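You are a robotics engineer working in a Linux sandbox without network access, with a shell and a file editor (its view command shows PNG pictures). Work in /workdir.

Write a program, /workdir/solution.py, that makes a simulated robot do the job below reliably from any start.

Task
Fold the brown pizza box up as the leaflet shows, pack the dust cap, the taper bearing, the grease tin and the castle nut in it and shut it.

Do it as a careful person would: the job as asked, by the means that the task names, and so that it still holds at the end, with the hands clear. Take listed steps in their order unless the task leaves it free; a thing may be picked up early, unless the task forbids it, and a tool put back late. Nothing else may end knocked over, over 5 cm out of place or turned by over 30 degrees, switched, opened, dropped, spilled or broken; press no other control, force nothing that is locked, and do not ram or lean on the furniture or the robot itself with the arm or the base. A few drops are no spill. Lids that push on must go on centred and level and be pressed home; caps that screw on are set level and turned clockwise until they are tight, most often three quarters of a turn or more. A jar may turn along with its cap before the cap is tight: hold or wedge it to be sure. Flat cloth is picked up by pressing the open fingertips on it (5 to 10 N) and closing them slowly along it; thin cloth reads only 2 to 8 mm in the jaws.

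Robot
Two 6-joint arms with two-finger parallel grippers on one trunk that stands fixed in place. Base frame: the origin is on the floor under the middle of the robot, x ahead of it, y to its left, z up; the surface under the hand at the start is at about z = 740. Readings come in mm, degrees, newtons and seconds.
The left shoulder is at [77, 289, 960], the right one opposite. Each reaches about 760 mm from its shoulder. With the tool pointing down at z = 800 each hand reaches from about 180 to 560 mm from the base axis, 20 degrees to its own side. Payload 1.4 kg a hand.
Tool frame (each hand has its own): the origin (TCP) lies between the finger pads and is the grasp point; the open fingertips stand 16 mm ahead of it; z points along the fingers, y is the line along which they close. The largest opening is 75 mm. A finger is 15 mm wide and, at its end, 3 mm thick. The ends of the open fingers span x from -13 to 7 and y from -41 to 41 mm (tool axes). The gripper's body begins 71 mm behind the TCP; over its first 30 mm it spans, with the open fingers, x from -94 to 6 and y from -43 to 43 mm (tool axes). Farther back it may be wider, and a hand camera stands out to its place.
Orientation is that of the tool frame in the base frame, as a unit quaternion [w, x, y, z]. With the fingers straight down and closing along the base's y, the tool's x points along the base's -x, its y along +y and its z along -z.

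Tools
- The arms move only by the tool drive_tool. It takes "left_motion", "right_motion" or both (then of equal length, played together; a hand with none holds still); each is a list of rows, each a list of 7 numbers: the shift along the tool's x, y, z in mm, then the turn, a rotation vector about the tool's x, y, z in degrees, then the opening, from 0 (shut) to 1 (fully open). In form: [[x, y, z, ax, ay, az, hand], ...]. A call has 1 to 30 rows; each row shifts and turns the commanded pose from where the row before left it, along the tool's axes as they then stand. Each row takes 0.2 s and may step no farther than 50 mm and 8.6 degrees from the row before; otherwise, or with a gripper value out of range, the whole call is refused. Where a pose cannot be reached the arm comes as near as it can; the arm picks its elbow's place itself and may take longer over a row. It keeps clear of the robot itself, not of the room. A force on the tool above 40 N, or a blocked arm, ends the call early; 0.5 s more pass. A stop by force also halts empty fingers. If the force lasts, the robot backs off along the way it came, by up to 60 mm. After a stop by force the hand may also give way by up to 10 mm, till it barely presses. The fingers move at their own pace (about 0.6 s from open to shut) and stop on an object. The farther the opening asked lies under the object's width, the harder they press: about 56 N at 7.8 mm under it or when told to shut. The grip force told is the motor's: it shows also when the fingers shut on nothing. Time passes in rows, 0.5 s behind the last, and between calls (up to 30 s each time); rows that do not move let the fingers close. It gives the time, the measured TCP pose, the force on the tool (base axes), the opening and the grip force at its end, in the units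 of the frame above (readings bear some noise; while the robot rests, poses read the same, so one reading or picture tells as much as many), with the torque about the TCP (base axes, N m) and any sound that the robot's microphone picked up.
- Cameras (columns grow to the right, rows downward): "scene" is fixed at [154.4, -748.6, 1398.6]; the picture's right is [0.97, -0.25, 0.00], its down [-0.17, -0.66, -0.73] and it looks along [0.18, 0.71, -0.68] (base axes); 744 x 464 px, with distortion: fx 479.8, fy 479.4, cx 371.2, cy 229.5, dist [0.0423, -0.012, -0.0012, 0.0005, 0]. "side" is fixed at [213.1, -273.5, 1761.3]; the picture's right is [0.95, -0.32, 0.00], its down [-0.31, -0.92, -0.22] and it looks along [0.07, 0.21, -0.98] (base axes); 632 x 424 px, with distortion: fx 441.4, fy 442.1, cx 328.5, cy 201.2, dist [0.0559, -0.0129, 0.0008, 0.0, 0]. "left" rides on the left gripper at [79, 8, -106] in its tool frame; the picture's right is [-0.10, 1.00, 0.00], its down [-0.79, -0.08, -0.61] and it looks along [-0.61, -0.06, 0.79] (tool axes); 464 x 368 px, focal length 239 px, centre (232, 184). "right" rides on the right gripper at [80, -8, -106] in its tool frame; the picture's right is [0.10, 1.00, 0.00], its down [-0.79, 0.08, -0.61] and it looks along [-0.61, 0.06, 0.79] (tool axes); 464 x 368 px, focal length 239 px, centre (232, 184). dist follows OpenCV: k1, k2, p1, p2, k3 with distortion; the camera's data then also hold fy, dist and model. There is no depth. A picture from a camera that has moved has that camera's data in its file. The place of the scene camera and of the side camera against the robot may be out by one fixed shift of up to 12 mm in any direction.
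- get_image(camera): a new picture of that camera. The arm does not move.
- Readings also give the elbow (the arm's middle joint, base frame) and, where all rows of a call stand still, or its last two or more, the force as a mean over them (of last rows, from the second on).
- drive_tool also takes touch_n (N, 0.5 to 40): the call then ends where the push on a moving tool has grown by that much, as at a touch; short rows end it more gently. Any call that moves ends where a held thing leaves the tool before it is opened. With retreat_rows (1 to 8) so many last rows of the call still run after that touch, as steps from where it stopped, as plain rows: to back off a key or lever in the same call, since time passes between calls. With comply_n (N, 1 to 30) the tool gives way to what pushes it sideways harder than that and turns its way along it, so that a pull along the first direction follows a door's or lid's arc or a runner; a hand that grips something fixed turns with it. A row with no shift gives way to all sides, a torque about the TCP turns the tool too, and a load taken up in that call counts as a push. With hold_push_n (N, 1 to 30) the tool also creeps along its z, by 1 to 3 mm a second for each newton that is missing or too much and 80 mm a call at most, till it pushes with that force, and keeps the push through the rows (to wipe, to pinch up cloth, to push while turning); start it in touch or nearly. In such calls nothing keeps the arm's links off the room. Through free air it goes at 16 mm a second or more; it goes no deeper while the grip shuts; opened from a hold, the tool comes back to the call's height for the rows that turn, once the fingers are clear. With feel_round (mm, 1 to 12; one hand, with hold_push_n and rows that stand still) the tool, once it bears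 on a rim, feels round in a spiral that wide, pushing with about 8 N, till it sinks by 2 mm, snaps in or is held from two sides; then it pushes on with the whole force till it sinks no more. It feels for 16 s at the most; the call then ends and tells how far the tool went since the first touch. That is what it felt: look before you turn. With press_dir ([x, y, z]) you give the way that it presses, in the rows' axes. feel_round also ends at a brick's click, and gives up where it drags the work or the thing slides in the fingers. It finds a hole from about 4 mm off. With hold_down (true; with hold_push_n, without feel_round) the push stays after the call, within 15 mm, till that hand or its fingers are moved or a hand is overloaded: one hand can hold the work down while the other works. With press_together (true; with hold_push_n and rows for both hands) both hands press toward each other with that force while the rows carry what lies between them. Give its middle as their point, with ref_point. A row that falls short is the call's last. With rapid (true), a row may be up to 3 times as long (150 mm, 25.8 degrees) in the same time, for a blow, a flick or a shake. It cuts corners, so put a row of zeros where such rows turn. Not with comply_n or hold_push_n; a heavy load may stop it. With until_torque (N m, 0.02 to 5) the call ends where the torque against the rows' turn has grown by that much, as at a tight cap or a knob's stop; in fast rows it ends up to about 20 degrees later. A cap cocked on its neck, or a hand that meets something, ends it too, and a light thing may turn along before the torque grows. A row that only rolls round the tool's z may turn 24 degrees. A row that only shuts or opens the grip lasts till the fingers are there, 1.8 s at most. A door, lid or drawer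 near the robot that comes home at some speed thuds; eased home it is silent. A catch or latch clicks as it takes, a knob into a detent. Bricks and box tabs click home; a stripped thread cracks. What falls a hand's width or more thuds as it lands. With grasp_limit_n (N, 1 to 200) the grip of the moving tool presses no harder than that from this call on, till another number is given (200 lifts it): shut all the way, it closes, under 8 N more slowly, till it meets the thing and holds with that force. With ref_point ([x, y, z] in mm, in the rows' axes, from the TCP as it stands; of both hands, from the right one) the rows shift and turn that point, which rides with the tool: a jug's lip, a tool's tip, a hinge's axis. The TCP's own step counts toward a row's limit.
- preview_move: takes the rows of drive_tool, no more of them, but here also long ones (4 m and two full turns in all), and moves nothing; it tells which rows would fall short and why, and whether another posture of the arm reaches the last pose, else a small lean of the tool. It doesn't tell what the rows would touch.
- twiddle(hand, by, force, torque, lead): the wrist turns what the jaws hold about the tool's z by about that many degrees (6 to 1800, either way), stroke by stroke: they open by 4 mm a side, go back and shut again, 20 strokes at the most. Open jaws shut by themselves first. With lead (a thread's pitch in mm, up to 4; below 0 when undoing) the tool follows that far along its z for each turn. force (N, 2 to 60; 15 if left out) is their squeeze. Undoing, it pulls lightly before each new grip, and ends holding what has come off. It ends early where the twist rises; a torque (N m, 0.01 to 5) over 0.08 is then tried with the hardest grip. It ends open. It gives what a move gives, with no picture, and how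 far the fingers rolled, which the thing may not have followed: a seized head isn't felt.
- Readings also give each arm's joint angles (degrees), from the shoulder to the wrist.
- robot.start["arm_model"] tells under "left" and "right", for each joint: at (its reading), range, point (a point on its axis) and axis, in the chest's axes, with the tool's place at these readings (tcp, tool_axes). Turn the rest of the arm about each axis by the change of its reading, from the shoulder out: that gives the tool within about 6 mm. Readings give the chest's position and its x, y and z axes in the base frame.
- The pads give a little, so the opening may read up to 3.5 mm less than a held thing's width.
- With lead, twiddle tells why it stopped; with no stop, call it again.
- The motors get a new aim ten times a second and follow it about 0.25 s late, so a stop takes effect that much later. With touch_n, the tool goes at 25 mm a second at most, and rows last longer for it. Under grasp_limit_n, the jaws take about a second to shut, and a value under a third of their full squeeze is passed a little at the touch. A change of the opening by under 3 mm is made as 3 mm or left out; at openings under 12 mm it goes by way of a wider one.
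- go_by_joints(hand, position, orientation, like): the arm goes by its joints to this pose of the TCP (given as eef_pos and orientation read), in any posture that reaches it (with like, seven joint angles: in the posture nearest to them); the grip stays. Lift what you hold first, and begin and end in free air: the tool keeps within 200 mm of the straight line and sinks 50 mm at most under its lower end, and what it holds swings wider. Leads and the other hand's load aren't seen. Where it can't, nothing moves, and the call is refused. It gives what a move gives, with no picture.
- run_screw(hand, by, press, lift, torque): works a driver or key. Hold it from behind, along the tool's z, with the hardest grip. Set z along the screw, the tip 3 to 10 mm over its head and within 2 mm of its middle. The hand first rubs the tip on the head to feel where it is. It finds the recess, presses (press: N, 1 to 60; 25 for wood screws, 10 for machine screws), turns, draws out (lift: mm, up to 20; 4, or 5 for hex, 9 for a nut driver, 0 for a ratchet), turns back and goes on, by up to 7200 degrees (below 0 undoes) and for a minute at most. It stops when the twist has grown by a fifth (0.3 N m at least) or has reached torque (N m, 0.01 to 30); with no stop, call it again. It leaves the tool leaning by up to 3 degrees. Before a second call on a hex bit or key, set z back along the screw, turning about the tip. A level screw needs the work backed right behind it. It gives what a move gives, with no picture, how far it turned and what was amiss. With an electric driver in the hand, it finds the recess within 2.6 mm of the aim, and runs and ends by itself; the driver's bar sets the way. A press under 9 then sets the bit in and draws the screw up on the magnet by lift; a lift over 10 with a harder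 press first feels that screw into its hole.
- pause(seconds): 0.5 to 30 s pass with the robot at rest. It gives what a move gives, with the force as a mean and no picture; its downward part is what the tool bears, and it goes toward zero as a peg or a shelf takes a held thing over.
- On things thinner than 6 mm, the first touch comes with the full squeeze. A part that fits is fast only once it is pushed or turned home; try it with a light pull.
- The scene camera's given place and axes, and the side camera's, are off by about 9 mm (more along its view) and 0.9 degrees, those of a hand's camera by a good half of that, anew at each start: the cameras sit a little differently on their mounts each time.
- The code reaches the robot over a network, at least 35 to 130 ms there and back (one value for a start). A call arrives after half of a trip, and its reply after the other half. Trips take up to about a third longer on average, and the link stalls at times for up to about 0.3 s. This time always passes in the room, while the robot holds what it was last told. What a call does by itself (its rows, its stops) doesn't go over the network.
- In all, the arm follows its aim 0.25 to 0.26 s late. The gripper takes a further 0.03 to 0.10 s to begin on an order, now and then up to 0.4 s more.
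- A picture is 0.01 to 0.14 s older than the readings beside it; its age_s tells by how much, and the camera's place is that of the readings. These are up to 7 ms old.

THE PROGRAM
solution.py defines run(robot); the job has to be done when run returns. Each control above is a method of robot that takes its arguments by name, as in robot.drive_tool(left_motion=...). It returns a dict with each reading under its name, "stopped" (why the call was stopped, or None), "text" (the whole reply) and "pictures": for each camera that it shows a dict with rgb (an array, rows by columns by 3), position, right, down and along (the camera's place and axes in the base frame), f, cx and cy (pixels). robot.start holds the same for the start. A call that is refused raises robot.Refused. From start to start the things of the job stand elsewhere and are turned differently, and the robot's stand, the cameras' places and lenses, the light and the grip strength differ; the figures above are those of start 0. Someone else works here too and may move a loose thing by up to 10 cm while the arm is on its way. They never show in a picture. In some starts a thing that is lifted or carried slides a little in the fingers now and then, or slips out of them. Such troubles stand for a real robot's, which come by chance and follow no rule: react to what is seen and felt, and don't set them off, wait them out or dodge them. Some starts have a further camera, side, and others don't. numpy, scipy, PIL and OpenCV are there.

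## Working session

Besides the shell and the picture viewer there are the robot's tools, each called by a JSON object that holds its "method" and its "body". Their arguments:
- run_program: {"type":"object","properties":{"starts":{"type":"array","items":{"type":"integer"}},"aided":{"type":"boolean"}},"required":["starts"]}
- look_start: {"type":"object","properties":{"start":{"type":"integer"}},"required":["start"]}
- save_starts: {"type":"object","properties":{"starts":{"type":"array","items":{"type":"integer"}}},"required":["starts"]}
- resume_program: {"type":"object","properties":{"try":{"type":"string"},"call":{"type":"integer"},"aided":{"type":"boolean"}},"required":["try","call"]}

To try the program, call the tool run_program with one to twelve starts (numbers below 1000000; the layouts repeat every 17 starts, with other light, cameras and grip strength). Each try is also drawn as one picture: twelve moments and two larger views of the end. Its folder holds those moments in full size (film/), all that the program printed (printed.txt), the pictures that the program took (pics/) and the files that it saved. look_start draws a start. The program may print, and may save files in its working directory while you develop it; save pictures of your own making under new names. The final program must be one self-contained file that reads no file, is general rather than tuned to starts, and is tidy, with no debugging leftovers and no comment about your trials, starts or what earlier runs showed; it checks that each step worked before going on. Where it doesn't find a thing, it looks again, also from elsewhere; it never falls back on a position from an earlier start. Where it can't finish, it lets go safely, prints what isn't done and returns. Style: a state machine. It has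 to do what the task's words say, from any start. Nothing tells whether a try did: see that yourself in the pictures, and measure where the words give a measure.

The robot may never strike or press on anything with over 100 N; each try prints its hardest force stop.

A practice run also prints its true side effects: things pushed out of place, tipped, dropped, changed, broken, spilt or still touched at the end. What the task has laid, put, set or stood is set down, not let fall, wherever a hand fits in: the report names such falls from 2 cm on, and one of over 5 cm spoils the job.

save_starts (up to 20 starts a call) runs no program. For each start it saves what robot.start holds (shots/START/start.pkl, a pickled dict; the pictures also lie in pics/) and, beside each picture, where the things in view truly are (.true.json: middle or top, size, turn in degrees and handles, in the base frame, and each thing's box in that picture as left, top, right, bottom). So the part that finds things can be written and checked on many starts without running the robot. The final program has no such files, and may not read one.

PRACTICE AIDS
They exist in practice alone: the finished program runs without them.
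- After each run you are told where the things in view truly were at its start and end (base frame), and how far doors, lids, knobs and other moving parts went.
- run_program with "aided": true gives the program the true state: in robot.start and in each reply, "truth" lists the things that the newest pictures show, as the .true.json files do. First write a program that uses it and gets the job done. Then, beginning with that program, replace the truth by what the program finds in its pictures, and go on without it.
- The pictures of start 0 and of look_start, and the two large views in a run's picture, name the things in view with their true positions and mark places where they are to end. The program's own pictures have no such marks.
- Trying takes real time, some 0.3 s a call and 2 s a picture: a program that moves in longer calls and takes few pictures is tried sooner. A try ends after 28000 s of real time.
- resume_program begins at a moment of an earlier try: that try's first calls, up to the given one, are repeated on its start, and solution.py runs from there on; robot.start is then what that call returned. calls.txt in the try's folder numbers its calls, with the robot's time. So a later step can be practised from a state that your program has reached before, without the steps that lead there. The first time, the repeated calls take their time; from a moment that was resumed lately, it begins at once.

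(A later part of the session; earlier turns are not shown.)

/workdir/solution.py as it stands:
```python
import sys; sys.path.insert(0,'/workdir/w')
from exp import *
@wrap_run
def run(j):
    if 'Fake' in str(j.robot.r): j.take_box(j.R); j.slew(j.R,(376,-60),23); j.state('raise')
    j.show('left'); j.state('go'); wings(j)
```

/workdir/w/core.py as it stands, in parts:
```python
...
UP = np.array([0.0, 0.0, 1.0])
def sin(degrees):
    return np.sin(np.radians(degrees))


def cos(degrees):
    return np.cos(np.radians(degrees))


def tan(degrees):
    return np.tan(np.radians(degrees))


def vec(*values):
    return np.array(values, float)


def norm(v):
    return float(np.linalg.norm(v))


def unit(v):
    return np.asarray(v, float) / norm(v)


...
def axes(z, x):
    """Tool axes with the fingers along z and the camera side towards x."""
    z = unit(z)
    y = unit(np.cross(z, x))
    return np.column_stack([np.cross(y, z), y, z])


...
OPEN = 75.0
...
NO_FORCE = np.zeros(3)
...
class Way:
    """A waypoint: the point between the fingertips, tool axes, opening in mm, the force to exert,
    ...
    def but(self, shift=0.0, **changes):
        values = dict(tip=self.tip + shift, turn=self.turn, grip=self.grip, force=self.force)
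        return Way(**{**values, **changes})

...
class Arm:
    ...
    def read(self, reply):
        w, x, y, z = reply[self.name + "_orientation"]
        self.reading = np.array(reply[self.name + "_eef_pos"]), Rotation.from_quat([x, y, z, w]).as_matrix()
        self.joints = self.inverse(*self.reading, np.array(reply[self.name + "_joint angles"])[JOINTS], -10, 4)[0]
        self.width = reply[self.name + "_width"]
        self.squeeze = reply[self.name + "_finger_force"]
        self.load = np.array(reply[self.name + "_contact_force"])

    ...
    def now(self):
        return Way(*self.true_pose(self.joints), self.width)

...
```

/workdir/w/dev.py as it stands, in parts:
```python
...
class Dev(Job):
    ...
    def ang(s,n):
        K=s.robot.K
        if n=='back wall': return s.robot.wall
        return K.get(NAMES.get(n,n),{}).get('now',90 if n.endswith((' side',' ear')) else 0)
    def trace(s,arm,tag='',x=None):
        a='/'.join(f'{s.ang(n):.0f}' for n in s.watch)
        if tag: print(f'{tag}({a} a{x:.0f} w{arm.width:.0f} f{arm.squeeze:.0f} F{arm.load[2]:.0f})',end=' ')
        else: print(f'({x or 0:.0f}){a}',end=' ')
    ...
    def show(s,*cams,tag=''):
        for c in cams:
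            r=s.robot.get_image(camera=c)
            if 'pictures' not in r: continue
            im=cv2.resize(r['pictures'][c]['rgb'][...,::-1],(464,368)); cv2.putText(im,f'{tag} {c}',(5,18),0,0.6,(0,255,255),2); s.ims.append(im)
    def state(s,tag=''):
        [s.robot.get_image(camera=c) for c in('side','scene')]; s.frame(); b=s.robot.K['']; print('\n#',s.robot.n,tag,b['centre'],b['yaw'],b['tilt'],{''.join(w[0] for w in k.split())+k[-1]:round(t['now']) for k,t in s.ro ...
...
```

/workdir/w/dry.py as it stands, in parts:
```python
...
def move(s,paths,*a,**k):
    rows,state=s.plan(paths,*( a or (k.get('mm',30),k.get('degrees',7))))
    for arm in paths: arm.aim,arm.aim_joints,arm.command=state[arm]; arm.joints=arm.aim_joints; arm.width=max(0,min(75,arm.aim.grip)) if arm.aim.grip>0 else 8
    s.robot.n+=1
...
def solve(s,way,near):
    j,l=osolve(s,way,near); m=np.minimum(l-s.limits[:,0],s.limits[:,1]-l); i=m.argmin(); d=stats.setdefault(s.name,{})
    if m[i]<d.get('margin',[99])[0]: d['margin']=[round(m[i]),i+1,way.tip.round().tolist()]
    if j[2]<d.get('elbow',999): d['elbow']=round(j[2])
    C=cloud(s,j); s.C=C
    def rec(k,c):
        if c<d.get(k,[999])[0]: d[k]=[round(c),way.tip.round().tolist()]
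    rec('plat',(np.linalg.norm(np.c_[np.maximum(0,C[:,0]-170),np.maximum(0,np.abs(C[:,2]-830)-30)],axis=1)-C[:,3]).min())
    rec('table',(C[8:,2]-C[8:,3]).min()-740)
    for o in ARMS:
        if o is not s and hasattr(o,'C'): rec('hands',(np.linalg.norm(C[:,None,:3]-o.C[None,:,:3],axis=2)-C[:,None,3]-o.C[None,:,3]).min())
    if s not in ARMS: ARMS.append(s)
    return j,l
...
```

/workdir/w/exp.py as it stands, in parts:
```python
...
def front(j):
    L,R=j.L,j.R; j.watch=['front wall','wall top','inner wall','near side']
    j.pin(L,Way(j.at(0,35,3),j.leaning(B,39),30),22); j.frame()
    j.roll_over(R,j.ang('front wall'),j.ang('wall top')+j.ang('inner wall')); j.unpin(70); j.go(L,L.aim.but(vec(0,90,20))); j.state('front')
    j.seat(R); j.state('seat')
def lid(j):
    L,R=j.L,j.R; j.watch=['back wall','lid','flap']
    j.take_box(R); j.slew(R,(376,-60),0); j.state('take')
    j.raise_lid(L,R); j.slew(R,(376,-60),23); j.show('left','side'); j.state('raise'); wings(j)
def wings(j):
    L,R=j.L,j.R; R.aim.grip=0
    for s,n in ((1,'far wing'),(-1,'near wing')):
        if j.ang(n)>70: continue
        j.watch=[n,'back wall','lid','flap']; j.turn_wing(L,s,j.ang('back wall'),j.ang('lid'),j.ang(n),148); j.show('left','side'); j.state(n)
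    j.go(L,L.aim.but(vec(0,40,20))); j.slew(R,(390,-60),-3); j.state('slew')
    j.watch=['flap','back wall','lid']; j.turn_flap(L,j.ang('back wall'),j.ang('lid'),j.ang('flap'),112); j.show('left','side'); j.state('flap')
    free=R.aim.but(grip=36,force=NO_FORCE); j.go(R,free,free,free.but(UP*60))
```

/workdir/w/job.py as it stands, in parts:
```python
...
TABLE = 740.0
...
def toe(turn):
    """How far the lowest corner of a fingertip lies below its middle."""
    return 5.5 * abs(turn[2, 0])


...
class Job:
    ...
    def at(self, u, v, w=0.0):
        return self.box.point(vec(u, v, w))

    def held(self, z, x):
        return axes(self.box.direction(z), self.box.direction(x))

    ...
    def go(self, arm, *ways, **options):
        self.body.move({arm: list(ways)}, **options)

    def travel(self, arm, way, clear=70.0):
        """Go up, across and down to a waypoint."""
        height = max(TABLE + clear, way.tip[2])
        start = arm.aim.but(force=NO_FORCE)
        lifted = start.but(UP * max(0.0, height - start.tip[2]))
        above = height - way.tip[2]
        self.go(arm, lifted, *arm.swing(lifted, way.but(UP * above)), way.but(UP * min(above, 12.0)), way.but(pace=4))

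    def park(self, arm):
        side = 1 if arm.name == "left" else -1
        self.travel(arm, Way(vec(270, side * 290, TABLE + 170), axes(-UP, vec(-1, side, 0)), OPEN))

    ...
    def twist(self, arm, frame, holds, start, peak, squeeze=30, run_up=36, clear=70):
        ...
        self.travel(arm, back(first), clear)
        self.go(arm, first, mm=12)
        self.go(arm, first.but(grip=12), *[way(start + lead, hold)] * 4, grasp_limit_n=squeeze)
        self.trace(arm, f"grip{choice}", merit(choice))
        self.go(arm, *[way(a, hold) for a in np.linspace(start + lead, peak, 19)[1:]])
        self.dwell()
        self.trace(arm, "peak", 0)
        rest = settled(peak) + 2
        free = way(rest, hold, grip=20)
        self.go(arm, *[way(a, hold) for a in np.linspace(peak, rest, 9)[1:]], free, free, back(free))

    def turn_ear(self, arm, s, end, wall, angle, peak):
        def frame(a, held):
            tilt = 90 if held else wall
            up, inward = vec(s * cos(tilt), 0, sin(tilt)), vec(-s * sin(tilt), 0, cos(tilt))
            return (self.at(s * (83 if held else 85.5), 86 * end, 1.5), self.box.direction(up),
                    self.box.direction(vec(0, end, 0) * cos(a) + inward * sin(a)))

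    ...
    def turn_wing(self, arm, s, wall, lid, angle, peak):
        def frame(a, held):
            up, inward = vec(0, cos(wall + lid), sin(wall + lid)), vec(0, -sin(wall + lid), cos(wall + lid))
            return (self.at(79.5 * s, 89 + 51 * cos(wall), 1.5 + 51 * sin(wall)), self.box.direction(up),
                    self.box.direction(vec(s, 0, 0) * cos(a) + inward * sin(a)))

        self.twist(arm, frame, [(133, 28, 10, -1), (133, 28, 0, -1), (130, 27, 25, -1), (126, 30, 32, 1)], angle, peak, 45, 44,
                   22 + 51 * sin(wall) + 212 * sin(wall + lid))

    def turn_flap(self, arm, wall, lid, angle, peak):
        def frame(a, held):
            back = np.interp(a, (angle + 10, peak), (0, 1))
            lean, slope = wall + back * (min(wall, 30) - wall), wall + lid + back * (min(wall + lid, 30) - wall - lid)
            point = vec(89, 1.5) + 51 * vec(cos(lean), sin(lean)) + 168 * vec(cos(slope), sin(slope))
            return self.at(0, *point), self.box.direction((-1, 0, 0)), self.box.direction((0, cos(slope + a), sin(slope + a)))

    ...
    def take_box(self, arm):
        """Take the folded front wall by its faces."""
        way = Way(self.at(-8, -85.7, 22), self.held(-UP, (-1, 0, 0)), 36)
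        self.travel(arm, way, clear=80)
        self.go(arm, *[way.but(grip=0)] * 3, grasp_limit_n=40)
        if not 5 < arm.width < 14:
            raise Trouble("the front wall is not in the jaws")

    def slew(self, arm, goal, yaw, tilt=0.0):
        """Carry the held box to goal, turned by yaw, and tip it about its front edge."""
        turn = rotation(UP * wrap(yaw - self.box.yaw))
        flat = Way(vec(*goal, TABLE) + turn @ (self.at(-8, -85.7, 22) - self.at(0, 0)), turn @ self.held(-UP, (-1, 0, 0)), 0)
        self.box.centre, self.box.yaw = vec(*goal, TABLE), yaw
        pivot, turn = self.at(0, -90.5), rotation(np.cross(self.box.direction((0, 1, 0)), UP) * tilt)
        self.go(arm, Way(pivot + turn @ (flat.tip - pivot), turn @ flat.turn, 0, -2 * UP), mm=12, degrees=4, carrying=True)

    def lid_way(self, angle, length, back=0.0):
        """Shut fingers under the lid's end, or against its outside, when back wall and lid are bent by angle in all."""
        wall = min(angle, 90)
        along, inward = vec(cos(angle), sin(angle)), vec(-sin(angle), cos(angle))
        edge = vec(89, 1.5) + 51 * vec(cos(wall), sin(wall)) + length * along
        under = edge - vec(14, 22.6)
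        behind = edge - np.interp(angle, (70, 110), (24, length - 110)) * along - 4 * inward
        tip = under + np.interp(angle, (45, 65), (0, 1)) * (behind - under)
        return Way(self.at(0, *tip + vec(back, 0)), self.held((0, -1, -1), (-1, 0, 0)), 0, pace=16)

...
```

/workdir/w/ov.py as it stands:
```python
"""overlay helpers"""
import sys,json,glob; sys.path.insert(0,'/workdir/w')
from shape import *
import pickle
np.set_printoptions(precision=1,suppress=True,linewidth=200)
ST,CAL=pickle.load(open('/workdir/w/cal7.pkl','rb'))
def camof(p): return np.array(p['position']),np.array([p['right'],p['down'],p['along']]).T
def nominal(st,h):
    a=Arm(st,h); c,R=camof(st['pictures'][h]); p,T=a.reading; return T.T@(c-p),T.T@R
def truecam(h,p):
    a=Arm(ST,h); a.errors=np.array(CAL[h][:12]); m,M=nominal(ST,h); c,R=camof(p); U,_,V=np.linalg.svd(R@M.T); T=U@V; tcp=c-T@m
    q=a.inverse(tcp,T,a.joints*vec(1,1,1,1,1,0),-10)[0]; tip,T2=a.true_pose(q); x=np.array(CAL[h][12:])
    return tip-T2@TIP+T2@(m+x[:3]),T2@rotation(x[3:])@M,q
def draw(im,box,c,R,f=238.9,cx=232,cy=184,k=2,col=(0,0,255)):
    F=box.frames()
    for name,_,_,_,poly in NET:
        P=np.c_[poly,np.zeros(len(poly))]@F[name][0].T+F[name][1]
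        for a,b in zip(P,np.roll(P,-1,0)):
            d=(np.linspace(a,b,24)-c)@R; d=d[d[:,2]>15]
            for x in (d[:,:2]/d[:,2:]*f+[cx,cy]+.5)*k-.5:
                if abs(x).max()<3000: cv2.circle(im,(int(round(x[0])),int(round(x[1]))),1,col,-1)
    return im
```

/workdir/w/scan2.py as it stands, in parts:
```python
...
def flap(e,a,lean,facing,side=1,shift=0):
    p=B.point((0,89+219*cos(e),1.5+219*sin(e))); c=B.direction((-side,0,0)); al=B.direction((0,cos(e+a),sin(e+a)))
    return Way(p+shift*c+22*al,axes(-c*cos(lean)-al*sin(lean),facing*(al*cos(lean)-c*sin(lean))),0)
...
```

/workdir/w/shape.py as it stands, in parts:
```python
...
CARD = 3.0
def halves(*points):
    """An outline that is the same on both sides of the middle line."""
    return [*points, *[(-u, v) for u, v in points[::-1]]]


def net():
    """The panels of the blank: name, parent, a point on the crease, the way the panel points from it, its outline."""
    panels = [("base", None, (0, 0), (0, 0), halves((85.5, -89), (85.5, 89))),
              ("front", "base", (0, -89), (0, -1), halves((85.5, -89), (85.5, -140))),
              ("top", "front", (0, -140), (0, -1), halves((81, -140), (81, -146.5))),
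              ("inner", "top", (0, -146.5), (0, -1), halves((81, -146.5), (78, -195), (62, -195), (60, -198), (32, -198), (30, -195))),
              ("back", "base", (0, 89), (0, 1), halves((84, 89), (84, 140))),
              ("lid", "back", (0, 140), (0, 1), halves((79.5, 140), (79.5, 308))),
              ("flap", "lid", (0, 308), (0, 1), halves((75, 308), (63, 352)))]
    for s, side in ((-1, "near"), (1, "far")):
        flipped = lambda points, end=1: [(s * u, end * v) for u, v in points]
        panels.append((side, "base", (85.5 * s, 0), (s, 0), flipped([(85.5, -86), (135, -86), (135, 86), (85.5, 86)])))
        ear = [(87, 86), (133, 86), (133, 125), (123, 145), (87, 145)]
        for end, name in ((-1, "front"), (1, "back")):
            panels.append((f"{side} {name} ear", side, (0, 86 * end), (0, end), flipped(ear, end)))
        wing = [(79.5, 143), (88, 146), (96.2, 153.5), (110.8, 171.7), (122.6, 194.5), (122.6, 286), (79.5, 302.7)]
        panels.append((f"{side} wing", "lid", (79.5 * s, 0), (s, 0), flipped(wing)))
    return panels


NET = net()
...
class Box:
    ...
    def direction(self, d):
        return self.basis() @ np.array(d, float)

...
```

```bash
cd /workdir; sed -i "s/    rec('plat',(np.linalg.norm(np.c_\[np.maximum(0,C\[:,0\]-170),np.maximum(0,np.abs(C\[:,2\]-830)-30)\],axis=1)-C\[:,3\]).min())/    g=np.linalg.norm(np.c_[np.maximum(0,C[:,0]-170),np.maximum(0,np.abs(C[:,2]-830)-30)],axis=1)-C[:,3]; rec('plat',g.min()); os.environ.get('V') and g.min()<8 and print(g.argmin(),C[g.argmin()].round())/" w/dry.py; V=1 python3 w/dry.py runs/058_start7/last.pkl | cut -c1-200 | sed -n 3,8p; sed -i 's/(376,-60),23/(400,-60),23/' w/exp.py solution.py;  python3 w/dry.py runs/058_start7/last.pkl | cut -c1-200 | sed -n 4,5p
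```

```text
go
0 [179. 128. 869.   6.]
0 [182. 122. 860.   6.]
0 [182. 122. 860.   6.]
0 [182. 122. 860.   6.]
0 [182. 122. 860.   6.]
grip((133, 28, 0, -1), 0) 12 near wing 
   left {'margin': [14, (3), [219, 91, 879]], 'elbow': 86, 'plat': [16, [219, 91, 879]], 'table': [166, [219, 91, 879]], 'hands': [178, [362, 167, 972]]}
```

```bash
cd /workdir; cat > solution.py <<'EOF'
import sys; sys.path.insert(0,'/workdir/w')
from exp import *
@wrap_run
def run(j):
    j.state('go'); j.go(j.L,j.L.aim.but(vec(0,30,20))); j.slew(j.R,(400,-60),23); j.show('left'); j.state('go'); wings(j)
EOF
```

```text
(no output)
```

{"method": "resume_program", "body": {"try": "058_start7", "call": 209, "aided": true}}

```text
start 7: the program ran to its end; ended at 489 s after 39 calls; force stops 0; side effects: none; picture: runs/059_start7/film.png
truly, at the start (base frame, mm): brown pizza box middle [433.0, -53.0, 741.0], turned 0.0 degrees; dust cap middle [291.0, -372.0, 749.0], turned -15.0 degrees; brown pizza box inside top [433.0, -51.0, 743.0], turned 0.0 degrees; taper bearing middle [398.0, -391.0, 749.0], turned -2.0 degrees; grease tin middle [548.0, 400.0, 749.0], turned -127.0 degrees; castle nut middle [306.0, 323.0, 749.0], turned 110.0 degrees; brown pizza box left front ear middle [323.0, -167.0, 741.0], turned to -0.0 degrees (shut 90.0, open 0.0); brown pizza box wall top middle [433.0, -196.0, 741.0], turned to -0.0 degrees (shut 90.0, open 0.0); brown pizza box front wall middle [433.0, -168.0, 741.0], turned to -0.0 degrees (shut 90.0, open 0.0); brown pizza box inner wall middle [432.0, -225.0, 741.0], turned to -0.0 degrees (shut 90.0, open 0.0); brown pizza box left side middle [323.0, -52.0, 741.0], turned to 0.0 degrees (shut 90.0, open 0.0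); brown pizza box left back ear middle [324.0, 62.0, 741.0], turned to 0.0 degrees (shut 90.0, open 0.0); brown pizza box right front ear middle [542.0, -168.0, 741.0], turned to -0.0 degrees (shut 90.0, open 0.0); brown pizza box left lid wing middle [335.0, 175.0, 741.0], turned to 0.0 degrees (shut 90.0, open 0.0); brown pizza box back wall middle [434.0, 62.0, 741.0], turned to -0.0 degrees (shut 90.0, open 0.0); brown pizza box right side middle [543.0, -53.0, 741.0], turned to 0.0 degrees (shut 90.0, open 0.0)
truly, at the end (base frame, mm): brown pizza box middle [395.0, -62.0, 741.0], turned -1.0 degrees; dust cap middle [291.0, -372.0, 749.0], turned -15.0 degrees; brown pizza box inside top [395.0, -60.0, 743.0], turned -1.0 degrees; taper bearing middle [398.0, -391.0, 749.0], turned -2.0 degrees; grease tin middle [548.0, 400.0, 749.0], turned -127.0 degrees; castle nut middle [306.0, 323.0, 749.0], turned 110.0 degrees; brown pizza box wall top middle [394.0, -148.0, 792.0], turned to 92.8 degrees (shut 90.0, open 0.0); brown pizza box lid flap middle [398.0, 199.0, 892.0], turned to 61.1 degrees (shut 90.0, open 0.0); brown pizza box front wall middle [394.0, -151.0, 767.0], turned to 89.5 degrees (shut 90.0, open 0.0); brown pizza box inner wall middle [394.0, -144.0, 767.0], turned to 86.4 degrees (shut 90.0, open 0.0); brown pizza box left front ear middle [339.0, -147.0, 767.0], turned to 89.6 degrees (shut 90.0, open 0.0); brown pizza box left side middle [311.0, -61.0, 767.0], turned to 90.1 degrees (shut 90.0, open 0.0); brown pizza box lid middle [397.0, 138.0, 818.0], turned to 12.6 degrees (shut 90.0, open 0.0); brown pizza box left lid wing middle [316.0, 129.0, 835.0], turned to 84.7 degrees (shut 90.0, open 0.0); brown pizza box right side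 middle [479.0, -63.0, 767.0], turned to 90.1 degrees (shut 90.0, open 0.0); brown pizza box right lid wing middle [479.0, 127.0, 835.0], turned to 83.9 degrees (shut 90.0, open 0.0)
truly, parts that move: brown pizza box left front ear turns from 90 (shut) to 0 (open) degrees: -0 at the start, -0 to 89.6 on the way, 89.6 at the end; brown pizza box wall top turns from 90 (shut) to 0 (open) degrees: -0 at the start, -0 to 94 on the way, 92.8 at the end; brown pizza box front wall turns from 90 (shut) to 0 (open) degrees: -0 at the start, -0 to 89.8 on the way, 89.5 at the end; brown pizza box inner wall turns from 90 (shut) to 0 (open) degrees: -0 at the start, -0 to 86.6 on the way, 86.4 at the end; brown pizza box left side turns from 90 (shut) to 0 (open) degrees: 0 at the start, 0 to 90.1 on the way, 90.1 at the end; brown pizza box left back ear turns from 90 (shut) to 0 (open) degrees: 0 at the start, 0 to 88 on the way, 87.9 at the end; brown pizza box right front ear turns from 90 (shut) to 0 (open) degrees: -0 at the start, -0 to -0 on the way, -0 at the end; brown pizza box left lid wing turns from 90 (shut) to 0 (open) degrees: 0 at the start, 0 to 146.5 on the way, 84.7 at the end

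# 2 go [376.0, -59.0, 741.0] 23.0 0 {'wtp': 94, 'fwl': 90, 'iwl': 87, 'lfer': 90, 'rlwg': 84, 'lse': 90, 'rse': 90, 'ld': 10, 'lber': 88} bw 41

# 7 go [397.0, -58.0, 741.0] 24.0 0 {'wtp': 94, 'fwl': 90, 'iwl': 87, 'lfer': 90, 'rlwg': 84, 'lse': 90, 'rse': 90, 'ld': 10, 'lber': 88} bw 40
grip((133, 28, 10, -1), 12)(12/38/11/-1 a11 w2 f51 F-1) peak(146/39/12/-4 a0 w2 f52 F0) 
# 18 near wing [397.0, -58.0, 742.0] 24.0 0 {'wtp': 94, 'fwl': 90, 'iwl': 87, 'lfer': 90, 'rlwg': 84, 'lse': 90, 'rse': 90, 'ld': 11, 'lber': 88, 'llwg': 85} bw 38

# 22 slew [395.0, -62.0, 741.0] 0.0 0 {'wtp': 94, 'fwl': 90, 'iwl': 86, 'lfer': 90, 'rlwg': 84, 'lse': 90, 'rse': 90, 'ld': 11, 'lber': 88, 'llwg': 85, 'rber': 89} bw 37
grip((-10, 20, 70, -1), 0)(-2/38/11 a12 w2 f41 F0) peak(107/20/13 a0 w2 f40 F2) 
# 32 flap [395.0, -62.0, 741.0] -1.0 0 {'wtp': 94, 'fwl': 90, 'iwl': 86, 'lfer': 90, 'lfp': 61, 'rlwg': 84, 'lse': 90, 'rse': 90, 'ld': 13, 'lber': 88, 'llwg': 85, 'rber': 89} bw 27

# 39 end [395.0, -62.0, 741.0] -1.0 0 {'wtp': 93, 'fwl': 90, 'iwl': 86, 'lfer': 90, 'lfp': 61, 'rlwg': 84, 'lse': 90, 'rse': 90, 'ld': 13, 'lber': 88, 'llwg': 85, 'rber': 89} bw 27
```

```bash
cd /workdir
python3 - <<'EOF'
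s=open('w/job.py').read()
s=s.replace("def lid_way(self, angle, length, back=0.0):","def lid_way(self, angle, length, back=0.0, lever=110):").replace("(24, length - 110)","(24, length - lever)")
s+='''
    # ---- packing
    def pick(self, arm, centre, side, squeeze=20):
        way = Way(vec(*centre[:2], TABLE + 4), axes(-UP, side), OPEN)
        self.travel(arm, way)
        self.go(arm, *[way.but(grip=0)] * 4, grasp_limit_n=squeeze)
        self.trace(arm, "pick", 0)

    def put(self, arm, u, v, side, clear=70):
        width = arm.width
        way = Way(self.at(u, v, CARD + 4), self.held(-UP, side), 0)
        self.travel(arm, way, clear)
        self.trace(arm, "put", 0)
        free = way.but(grip=min(OPEN, width + 10))
        self.go(arm, free, free, free, free.but(UP * 70))

    # ---- shutting
    def shut(self, front, rear, wall, lid, flap):
        def tuck(gape, bent, push=0.0, slack=0.0, down=0.0):
            """One fingertip on the lid, which gapes by this angle, and one on the flap."""
            along, drop = vec(-cos(gape), sin(gape)), vec(-cos(bent - gape), -sin(bent - gape))
            crease = vec(89, 52.5) + 168 * along
            upper = crease - 20 * along + 1.5 * vec(along[1], -along[0])
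            lower = crease + 25 * drop + 1.5 * vec(drop[1], -drop[0])
            across, grip = unit(upper - lower), norm(upper - lower) + slack
            return Way(self.at(-8, *(upper - across * grip / 2)), self.held((0, across[1], -across[0]), (-1, 0, 0)), grip,
                       self.box.direction((0, push, -down)), 5)

        def stop(end, gap, push=0.0):
            return Way(self.at(-8 * (end < 0), end * (92.5 + gap), 28), self.held((0, -end, -1), (-1, 0, 0)), 0,
                       self.box.direction((0, -end * push, 0)))

        self.travel(front, stop(-1, 12))
        self.go(front, stop(-1, 0), mm=5)
        edge = 51 * vec(cos(wall), sin(wall)) + 168 * vec(cos(wall + lid), sin(wall + lid))
        first = np.degrees(np.arctan2(edge[1], edge[0])) - 3
        self.travel(rear, self.lid_way(first, 168, 38), clear=edge[1] + 70)
        self.go(rear, *[self.lid_way(a, 168, lever=90) for a in np.linspace(first, 125, 13)])
        for a in (125, 135, 145, 152, 158):
            self.go(rear, self.lid_way(a, 168, lever=90).but(pace=6))
            self.show("side" if a < 150 else "right")
            self.trace(rear, f"lid{a}", 0)
        ready = tuck(22, flap, slack=8)
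        self.go(front, stop(-1, 30), stop(-1, 35).but(UP * 95), ready.but(UP * 14), tuck(22, flap))
        self.show("scene")
        self.trace(front, "straddle", 0)
        self.go(rear, rear.aim.but(self.box.direction((0, 20, 20))), stop(1, 22).but(UP * 60), stop(1, 22), stop(1, 0).but(pace=5))
        self.show("scene")
        self.trace(front, "backed", 0)
        for bents in (np.linspace(flap, 85, 4)[1:], np.linspace(85, 110, 4)[1:]):
            pushes = np.interp(bents, (flap, 110), (1, 7))
            self.body.move({front: [tuck(22, b, p) for b, p in zip(bents, pushes)], rear: [stop(1, 0, p) for p in pushes]})
            self.show("right")
            self.trace(front, "tuck", 0)
        self.go(front, *[tuck(g, 110, 7) for g in (18, 15, 12)])
        self.show("right")
        self.trace(front, "in", 0)
        self.body.move({front: [tuck(12, 85, 2, 6, 1), *[tuck(g, 70, 0, 12, 6) for g in (10, 6, 3, 0, 0)]], rear: [stop(1, 0, 2)]})
        self.show("right")
        self.trace(front, "down", 0)
        self.go(front, front.aim.but(force=NO_FORCE), front.aim.but(UP * 40, force=NO_FORCE))
        self.show("right")
        self.trace(front, "off", 0)
        self.go(rear, stop(1, 25), stop(1, 25).but(UP * 70))
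'''
open('w/job.py','w').write(s)
s=open('w/exp.py').read()
s+='''def pack(j):
    L,R=j.L,j.R; j.watch=[]; P={'dust cap':(291,-372),'taper bearing':(398,-391),'grease tin':(548,400),'castle nut':(306,323)}
    j.park(L)
    for arm,n,u,v,side,ps in ((R,'taper bearing',33,-31,(.55,-1,0),(0,-1,0)),(R,'dust cap',-33,-31,(-1,-1,0),(-1,0,0)),(L,'grease tin',33,35,(.55,1,0),(0,-1,0)),(L,'castle nut',-33,35,(-1,1,0),(-1,0,0))):
        j.pick(arm,P[n],vec(*ps)); j.go(arm,arm.aim.but(UP*(66 if arm is R else 190))); j.put(arm,u,v,side,70 if arm is R else 190)
        if arm is L: j.go(L,L.aim.but(UP*115))
        if n=='dust cap': j.park(R)
    j.show('left'); j.state('packed')
def shut(j):
    j.watch=['back wall','lid','flap','near wing','far wing']
    j.shut(j.R,j.L,j.ang('back wall'),j.ang('lid'),j.ang('flap')); j.state('shut')
'''
open('w/exp.py','w').write(s)
EOF
cat > solution.py <<'EOF'
import sys; sys.path.insert(0,'/workdir/w')
from exp import *
@wrap_run
def run(j):
    j.show('left'); j.state('go'); pack(j); shut(j)
EOF
python3 w/dry.py runs/059_start7/last.pkl | cut -c1-260; sed -n 240,244p runs/059_start7/calls.txt
```

```text
go

ERR Trouble('the left hand cannot reach [548. 400. 825.] [-17.  78.  11.  94.  88.  76.]') [('run', 5), ('pack', 57), ('go', 50), ('move', 35), ('move', 19), ('plan', 238), ('solve', 30), ('solve', 206)]
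end 
   left {'margin': [1, (4), [548, 400, 810]], 'elbow': 22, 'plat': [86, [270, 290, 910]], 'table': [73, [548, 400, 744]], 'hands': [383, [270, 290, 910]]} 
   right {'margin': [7, (4), [361, -92, 910]], 'elbow': 69, 'plat': [15, [291, -372, 744]], 'table': [73, [398, -391, 744]], 'hands': [206, [361, -92, 887]]}
240 487.1 s get_image
241 487.2 s get_image
242 488.7 s drive_tool
243 488.8 s get_image
244 488.9 s get_image
```

```bash
cd /workdir; python3 - <<'EOF'
s=open('w/job.py').read()
s=s.replace("""    def pick(self, arm, centre, side, squeeze=20):
        way = Way(vec(*centre[:2], TABLE + 4), axes(-UP, side), OPEN)
        self.travel(arm, way)
""","""    def pick(self, arm, centre, side, squeeze=20, lean=0):
        turn = axes(-UP - unit(side) * tan(lean), side)
        way = Way(vec(*centre[:2], TABLE + 4 + toe(turn)) - 6 * tan(lean) * unit(side), turn, OPEN)
        self.travel(arm, way)
""")
open('w/job.py','w').write(s)
s=open('w/exp.py').read()
s=s.replace("(548,400),'castle","(440,370),'castle").replace("(-1,-1,0),(-1,0,0))","(-1,-1,0),(0,-1,0))").replace("(-1,1,0),(-1,0,0))","(-1,1,0),(0,1,0))").replace("(.55,1,0),(0,-1,0))","(.55,1,0),(-1,0,0))")
s=s.replace("    j.park(L)\n    for arm,n","    j.park(L); j.pick(L,(548,400),vec(-1,-.2,0),lean=25); w=L.aim; e=w.but(vec(-108,-30,0)); j.go(L,w.but(UP*15),e.but(UP*15),e.but(pace=4),*[e.but(grip=75)]*3,e.but(UP*50,grip=75))\n    for arm,n")
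s=s.replace("UP*(66 if arm is R else 190)","UP*(66 if arm is R else 100)").replace("j.put(arm,u,v,side,70 if arm is R else 190)","arm is L and j.go(L,L.aim.but(tip=vec(380,330,TABLE+190))); j.put(arm,u,v,side,70 if arm is R else 190)").replace("if arm is L: j.go(L,L.aim.but(UP*115))","if arm is L: j.go(L,L.aim.but(UP*115)); j.park(L)")
open('w/exp.py','w').write(s)
EOF
python3 w/dry.py runs/059_start7/last.pkl | cut -c1-260
```

```text
go

ERR Trouble('the left hand cannot reach [467. 129. 937.] [ 25.  48.  43.  87.  88. -46.]') [('run', 5), ('pack', 57), ('put', 408), ('travel', 58), ('go', 50), ('move', 35), ('move', 19), ('plan', 238), ('solve', 30), ('solve', 206)]
end 
   left {'margin': [2, (4), [465, 152, 938]], 'elbow': 47, 'plat': [86, [270, 290, 910]], 'table': [65, [551, 401, 746]], 'hands': [285, [465, 152, 938]]} 
   right {'margin': [7, (4), [361, -92, 910]], 'elbow': 69, 'plat': [69, [291, -372, 766]], 'table': [73, [398, -391, 744]], 'hands': [302, [427, -94, 810]]}
```

```bash
cd /workdir; python3 - <<'EOF'
s=open('w/exp.py').read()
s=s.replace("arm is L and j.go(L,L.aim.but(tip=vec(380,330,TABLE+190))); j.put(arm,u,v,side,70 if arm is R else 190)","T=j.held(-UP,side); arm is L and j.go(L,Way(j.at(-30,390,190),T,0),Way(j.at(-30,215,190),T,0),Way(j.at(u,v,85),T,0)); j.put(arm,u,v,side)")
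s=s.replace("if arm is L: j.go(L,L.aim.but(UP*115)); j.park(L)","if arm is L: j.go(L,Way(j.at(-30,215,190),T,75),Way(j.at(-30,390,190),T,75),Way(j.at(-30,390,110),T,75))")
open('w/exp.py','w').write(s)
EOF
python3 w/dry.py runs/059_start7/last.pkl | cut -c1-260
```

```text
go
packed 
   left {'margin': [1, (6), [372, 328, 930]], 'elbow': 37, 'plat': [84, [306, 323, 769]], 'table': [65, [551, 401, 746]], 'hands': [117, [363, -26, 825]]} 
   right {'margin': [7, (4), [361, -92, 910]], 'elbow': 69, 'plat': [69, [291, -372, 766]], 'table': [73, [398, -391, 744]], 'hands': [302, [427, -94, 810]]}
shut 
   right {'margin': [19, (4), [270, -290, 910]], 'elbow': 86, 'plat': [86, [270, -290, 910]], 'table': [45, [385, -184, 768]], 'hands': [6, [386, -129, 845]]} 
   left {'margin': [6, (4), [391, 246, 940]], 'elbow': 78, 'plat': [119, [397, 44, 768]], 'table': [45, [397, 55, 768]], 'hands': [25, [395, -35, 850]]}
end
```

{"method": "resume_program", "body": {"try": "059_start7", "call": 242, "aided": true}}

```text
start 7: the program ran to its end; ended at 625 s after 75 calls; force stops 0; side effects: kit box lid is still touched; picture: runs/060_start7/film.png
truly, at the start (base frame, mm): brown pizza box middle [433.0, -53.0, 741.0], turned 0.0 degrees; dust cap middle [291.0, -372.0, 749.0], turned -15.0 degrees; brown pizza box inside top [433.0, -51.0, 743.0], turned 0.0 degrees; taper bearing middle [398.0, -391.0, 749.0], turned -2.0 degrees; grease tin middle [548.0, 400.0, 749.0], turned -127.0 degrees; castle nut middle [306.0, 323.0, 749.0], turned 110.0 degrees; brown pizza box left front ear middle [323.0, -167.0, 741.0], turned to -0.0 degrees (shut 90.0, open 0.0); brown pizza box wall top middle [433.0, -196.0, 741.0], turned to -0.0 degrees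 (shut 90.0, open 0.0); brown pizza box front wall middle [433.0, -168.0, 741.0], turned to -0.0 degrees (shut 90.0, open 0.0); brown pizza box inner wall middle [432.0, -225.0, 741.0], turned to -0.0 degrees (shut 90.0, open 0.0); brown pizza box left side middle [323.0, -52.0, 741.0], turned to 0.0 degrees (shut 90.0, open 0.0); brown pizza box left back ear middle [324.0, 62.0, 741.0], turned to 0.0 degrees (shut 90.0, open 0.0); brown pizza box right front ear middle [542.0, -168.0, 741.0], turned to -0.0 degrees (shut 90.0, open 0.0); brown pizza box left lid wing middle [335.0, 175.0, 741.0], turned to 0.0 degrees (shut 90.0, open 0.0); brown pizza box back wall middle [434.0, 62.0, 741.0], turned to -0.0 degrees (shut 90.0, open 0.0); brown pizza box right side middle [543.0, -53.0, 741.0], turned to 0.0 degrees (shut 90.0, open 0.0)
truly, at the end (base frame, mm): brown pizza box middle [393.0, -96.0, 741.0], turned -1.0 degrees; dust cap middle [291.0, -372.0, 749.0], turned -9.0 degrees; brown pizza box inside top [393.0, -94.0, 743.0], turned -1.0 degrees; taper bearing middle [396.0, -391.0, 749.0], turned -6.0 degrees; grease tin middle [427.0, -62.0, 753.0], turned 114.0 degrees; castle nut middle [358.0, -59.0, 752.0], turned 167.0 degrees; brown pizza box lid middle [395.0, 59.0, 857.0], turned to 19.3 degrees (shut 90.0, open 0.0); brown pizza box wall top middle [392.0, -182.0, 792.0], turned to 93.9 degrees (shut 90.0, open 0.0); brown pizza box inner wall middle [392.0, -178.0, 767.0], turned to 85.3 degrees (shut 90.0, open 0.0); brown pizza box front wall middle [392.0, -185.0, 767.0], turned to 89.5 degrees (shut 90.0, open 0.0); brown pizza box right lid wing middle [477.0, 41.0, 868.0], turned to 80.0 degrees (shut 90.0, open 0.0); brown pizza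 box left lid wing middle [312.0, 44.0, 868.0], turned to 80.4 degrees (shut 90.0, open 0.0); brown pizza box lid flap middle [395.0, 77.0, 950.0], turned to 67.4 degrees (shut 90.0, open 0.0); brown pizza box back wall middle [394.0, 10.0, 761.0], turned to 48.2 degrees (shut 90.0, open 0.0); brown pizza box left side middle [309.0, -95.0, 767.0], turned to 89.8 degrees (shut 90.0, open 0.0); brown pizza box right back ear middle [449.0, -10.0, 767.0], turned to 88.8 degrees (shut 90.0, open 0.0)
truly, parts that move: brown pizza box left front ear turns from 90 (shut) to 0 (open) degrees: -0 at the start, -0 to 90 on the way, 90 at the end; brown pizza box wall top turns from 90 (shut) to 0 (open) degrees: -0 at the start, -0 to 94 on the way, 93.9 at the end; brown pizza box front wall turns from 90 (shut) to 0 (open) degrees: -0 at the start, -0 to 90.5 on the way, 89.5 at the end; brown pizza box inner wall turns from 90 (shut) to 0 (open) degrees: -0 at the start, -0 to 87.1 on the way, 85.3 at the end; brown pizza box left side turns from 90 (shut) to 0 (open) degrees: 0 at the start, 0 to 90.1 on the way, 89.8 at the end; brown pizza box left back ear turns from 90 (shut) to 0 (open) degrees: 0 at the start, 0 to 110.5 on the way, 87.9 at the end; brown pizza box right front ear turns from 90 (shut) to 0 (open) degrees: -0 at the start, -0 to -0 on the way, -0 at the end; brown pizza box left lid wing turns from 90 (shut) to 0 (open) degrees: 0 at the start, 0 to 146.5 on the way, 80.4 at the end

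# 3 go [395.0, -62.0, 741.0] -1.0 0 {'wtp': 93, 'lfp': 61, 'fwl': 90, 'iwl': 86, 'lfer': 90, 'lse': 90, 'ld': 13, 'llwg': 85, 'rse': 90, 'rlwg': 84} bw 27
pick( a0 w54 f16 F1) pick( a0 w47 f17 F4) put( a0 w0 f0 F2) pick( a0 w50 f17 F0) put( a0 w0 f14 F1) pick( a0 w54 f17 F2) put( a0 w54 f16 F1) pick( a0 w30 f17 F-0) put( a0 w30 f17 F1) 
# 38 packed [395.0, -62.0, 741.0] -1.0 0 {'wtp': 93, 'lfp': 61, 'fwl': 90, 'iwl': 86, 'lfer': 90, 'lse': 90, 'ld': 13, 'llwg': 85, 'rse': 90, 'rlwg': 84, 'lber': 88, 'rber': 89, 'bwl': 27} bw 27
lid125(90/30/61/85/84 a0 w0 f0 F1) lid135(90/40/61/85/84 a0 w0 f0 F1) lid145(90/40/61/84/83 a0 w0 f1 F12) lid152(91/40/61/82/81 a0 w0 f1 F21) lid158(91/40/61/81/80 a0 w0 f0 F25) straddle(90/41/125/80/80 a0 w39 f0 F14) backed(50/19/125/80/80 a0 w40 f0 F2) tuck(53/19/125/80/80 a0 w37 f0 F-1) tuck(54/19/125/80/80 a0 w30 f0 F2) in(54/19/125/80/80 a0 w30 f0 F2) down(51/19/125/80/80 a0 w50 f0 F22) off(50/19/125/80/80 a0 w51 f0 F-2) 
# 69 shut [393.0, -96.0, 741.0] -1.0 0 {'wtp': 94, 'lfp': 67, 'fwl': 90, 'iwl': 85, 'lfer': 90, 'lse': 90, 'ld': 19, 'llwg': 80, 'rse': 90, 'rlwg': 80, 'lber': 88, 'rber': 89, 'bwl': 48} bw 48

# 75 end [393.0, -96.0, 741.0] -1.0 0 {'wtp': 94, 'lfp': 67, 'fwl': 90, 'iwl': 85, 'lfer': 90, 'lse': 90, 'ld': 19, 'llwg': 80, 'rse': 90, 'rlwg': 80, 'lber': 88, 'rber': 89, 'bwl': 48} bw 48
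```

View /workdir/w/o.png

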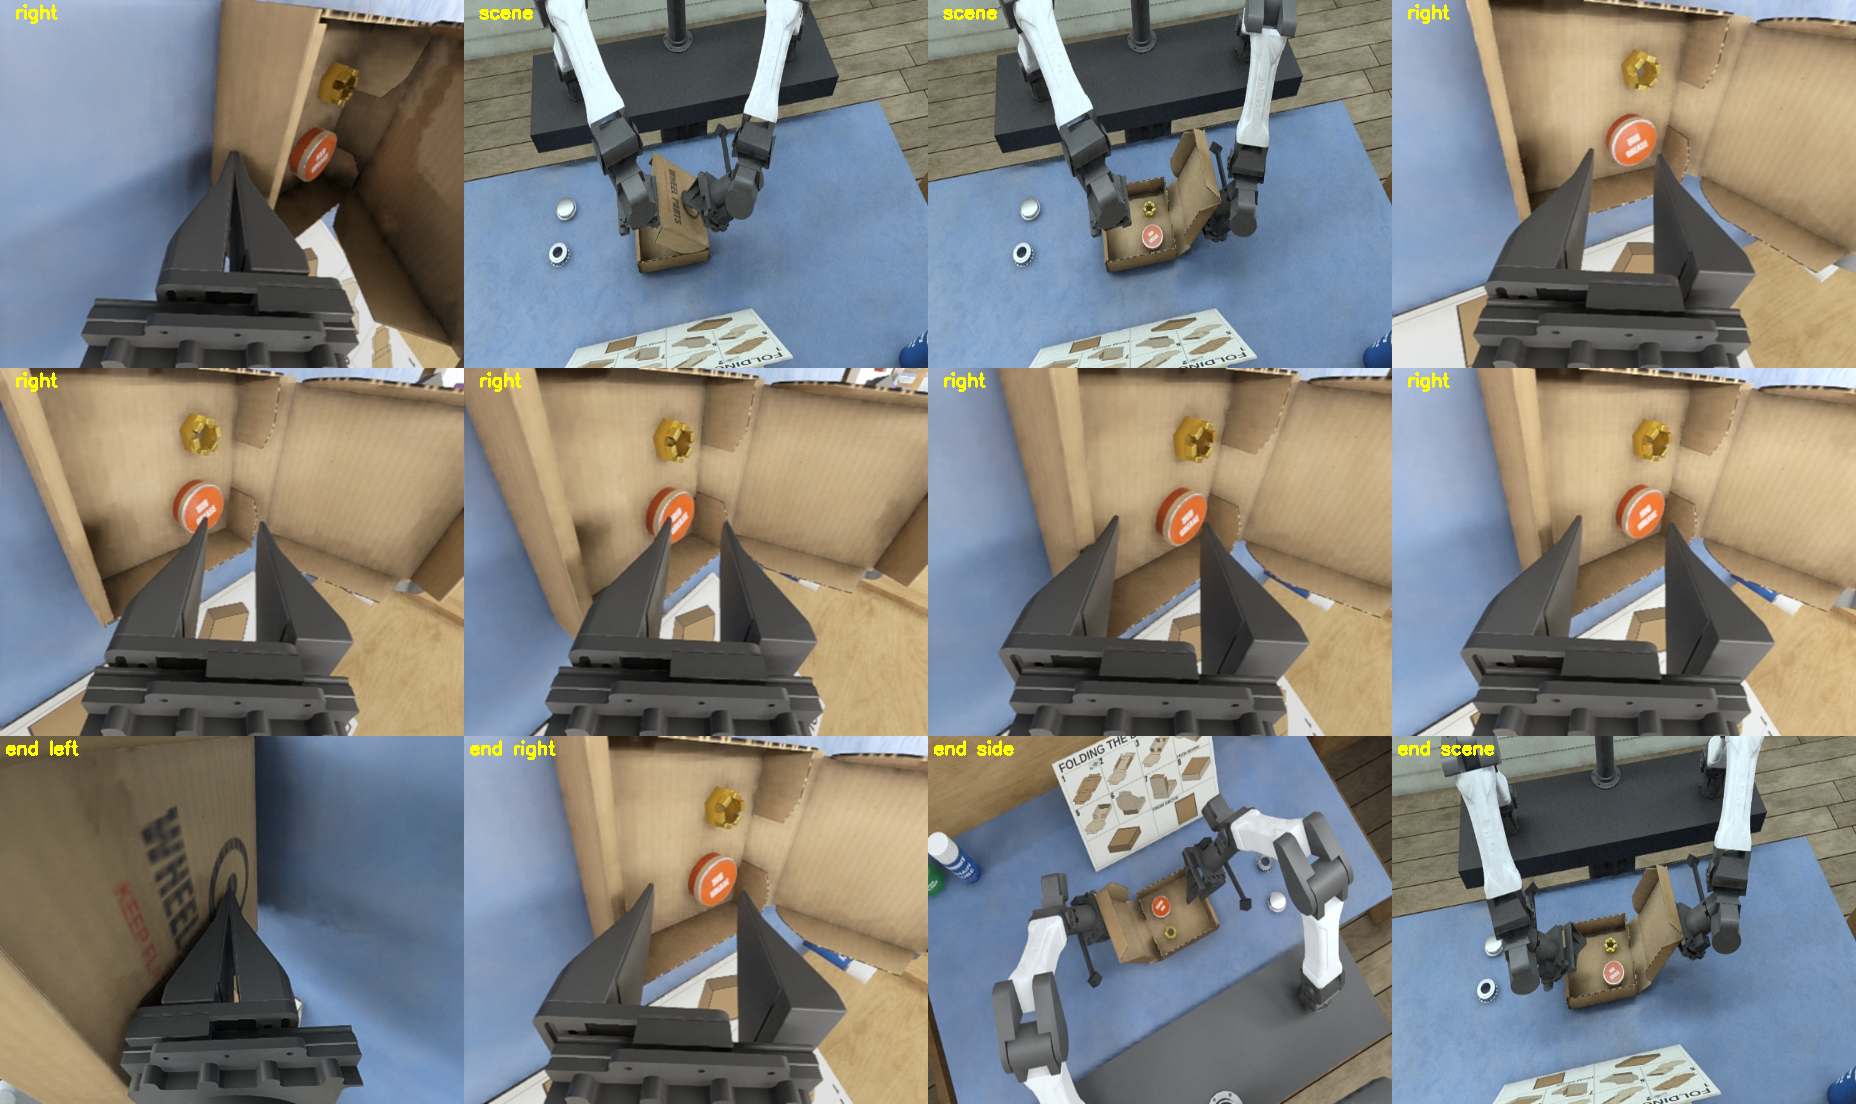

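```bash
cd /workdir
python3 - <<'EOF'
s=open('w/shape.py').read()
s=s.replace("halves((85.5, -89), (85.5, 89))","halves((84, -89), (84, 89))").replace('(85.5 * s, 0), (s, 0), flipped([(85.5, -86), (135, -86), (135, 86), (85.5, 86)])','(84 * s, 0), (s, 0), flipped([(84, -86), (135, -86), (135, 86), (84, 86)])')
open('w/shape.py','w').write(s)
s=open('w/job.py').read()
s=s.replace("(83 if held else 85.5)","(83 if held else 84)")
s=s.replace("[(133, 28, 10, -1), (133, 28, 0, -1), (130, 27, 25, -1), (126, 30, 32, 1)]","[(129, 31, 16, -1), (130, 32, 8, -1), (127, 30, 26, -1), (126, 30, 32, 1)]")
s=s.replace("""            back = np.interp(a, (angle + 10, peak), (0, 1))
            lean, slope = wall + back * (min(wall, 30) - wall), wall + lid + back * (min(wall + lid, 30) - wall - lid)""",
"""            back = 1 if held == "bent" else np.interp(a, (angle + 10, peak), (0, 1))
            lean = wall + back * (min(wall, 22 - lid) - wall)
            slope = lean + lid""")
s=s.replace("""        free = way(rest, hold, grip=20)
        self.go(arm, *[way(a, hold) for a in np.linspace(peak, rest, 9)[1:]], free""","""        free = way(rest, hold, "bent", grip=20)
        self.go(arm, *[way(a, hold, "bent") for a in np.linspace(peak, rest, 9)[1:]], free""")
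s=s.replace("def pick(self, arm, centre, side, squeeze=20, lean=0):","def pick(self, arm, centre, side, squeeze=30, lean=0):")
s=s.replace("TABLE + 4 + toe(turn)) - 6","TABLE + toe(turn)) - 6")
s=s.replace("""        self.travel(arm, way)
        self.go(arm, *[way.but(grip=0)] * 4, grasp_limit_n=squeeze)
        self.trace(arm, "pick", 0)""","""        self.travel(arm, way)
        self.go(arm, *[way.but(grip=0)] * 4, grasp_limit_n=squeeze)
        self.trace(arm, "pick", arm.now.tip[2] - TABLE)
        self.show(arm.name)
        self.go(arm, way.but(UP * 12, grip=0), mm=4)
        self.trace(arm, "lift", arm.now.tip[2] - TABLE)
        self.show(arm.name)""")
s=s.replace("self.at(u, v, CARD + 4)","self.at(u, v, CARD + 0.5)")
open('w/job.py','w').write(s)
s=open('w/exp.py').read()
s=s.replace("j.ang(n),148)","j.ang(n),161)").replace("if j.ang(n)>70: continue","if j.ang(n)>88: continue")
open('w/exp.py','w').write(s)
EOF
cat > solution.py <<'EOF'
import sys; sys.path.insert(0,'/workdir/w')
from exp import *
@wrap_run
def run(j):
    L,R=j.L,j.R
    if 'Fake' in str(j.robot.r): j.take_box(j.R); j.robot.K['right lid wing']={'now':0}
    j.state('go'); j.slew(j.R,(395,-60),23); j.show('left'); j.state('raise'); wings(j); j.ims=[]; j.park(L)
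    for p,u,side in (((398,-391),33,(.55,-1,0)),((291,-372),-33,(-1,-1,0))):
        j.pick(R,p,vec(0,-1,0)); j.put(R,u,-31,side)
    j.show('right'); j.state('packed')
EOF
python3 w/dry.py runs/058_start7/last.pkl | cut -c1-260
```

```text
go 
   right {'margin': [26, (4), [383, -147, 820]], 'elbow': 86, 'plat': [108, [383, -147, 762]], 'table': [91, [383, -147, 762]]}
raise 
   right {'margin': [29, (4), [421, -142, 762]], 'elbow': 74, 'plat': [115, [389, -146, 762]], 'table': [91, [421, -142, 762]]}
grip((129, 31, 16, -1), 0) 12 far wing 
   left {'margin': [5, (4), [401, 190, 962]], 'elbow': 71, 'plat': [88, [363, 143, 882]], 'table': [143, [416, 174, 876]], 'hands': [171, [385, 137, 894]]}
grip((130, 32, 8, -1), 0) 11 near wing 
   left {'margin': [12, (3), [211, 88, 877]], 'elbow': 93, 'plat': [6, [211, 88, 877]], 'table': [154, [211, 88, 877]], 'hands': [184, [341, 130, 976]]}
slew 
   left {'margin': [35, (4), [245, 139, 954]], 'elbow': 126, 'plat': [94, [245, 119, 944]], 'table': [252, [245, 119, 944]], 'hands': [224, [245, 119, 944]]} 
   right {'margin': [31, (4), [415, -142, 762]], 'elbow': 77, 'plat': [103, [378, -145, 762]], 'table': [91, [378, -145, 762]], 'hands': [243, [415, -142, 762]]}
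grip((-10, 20, 70, -1), 0) 12 flap 
   left {'margin': [33, (4), [245, 139, 962]], 'elbow': 97, 'plat': [98, [415, 220, 828]], 'table': [104, [415, 220, 828]], 'hands': [145, [415, 220, 828]]}
packed 
   right {'margin': [22, (6), [398, -391, 810]], 'elbow': 78, 'plat': [69, [291, -372, 752]], 'table': [69, [398, -391, 740]], 'hands': [213, [355, -89, 814]]} 
   left {'margin': [22, (4), [270, 290, 910]], 'elbow': 107, 'plat': [86, [270, 290, 910]], 'table': [217, [399, 239, 894]], 'hands': [287, [399, 239, 894]]}
end
```

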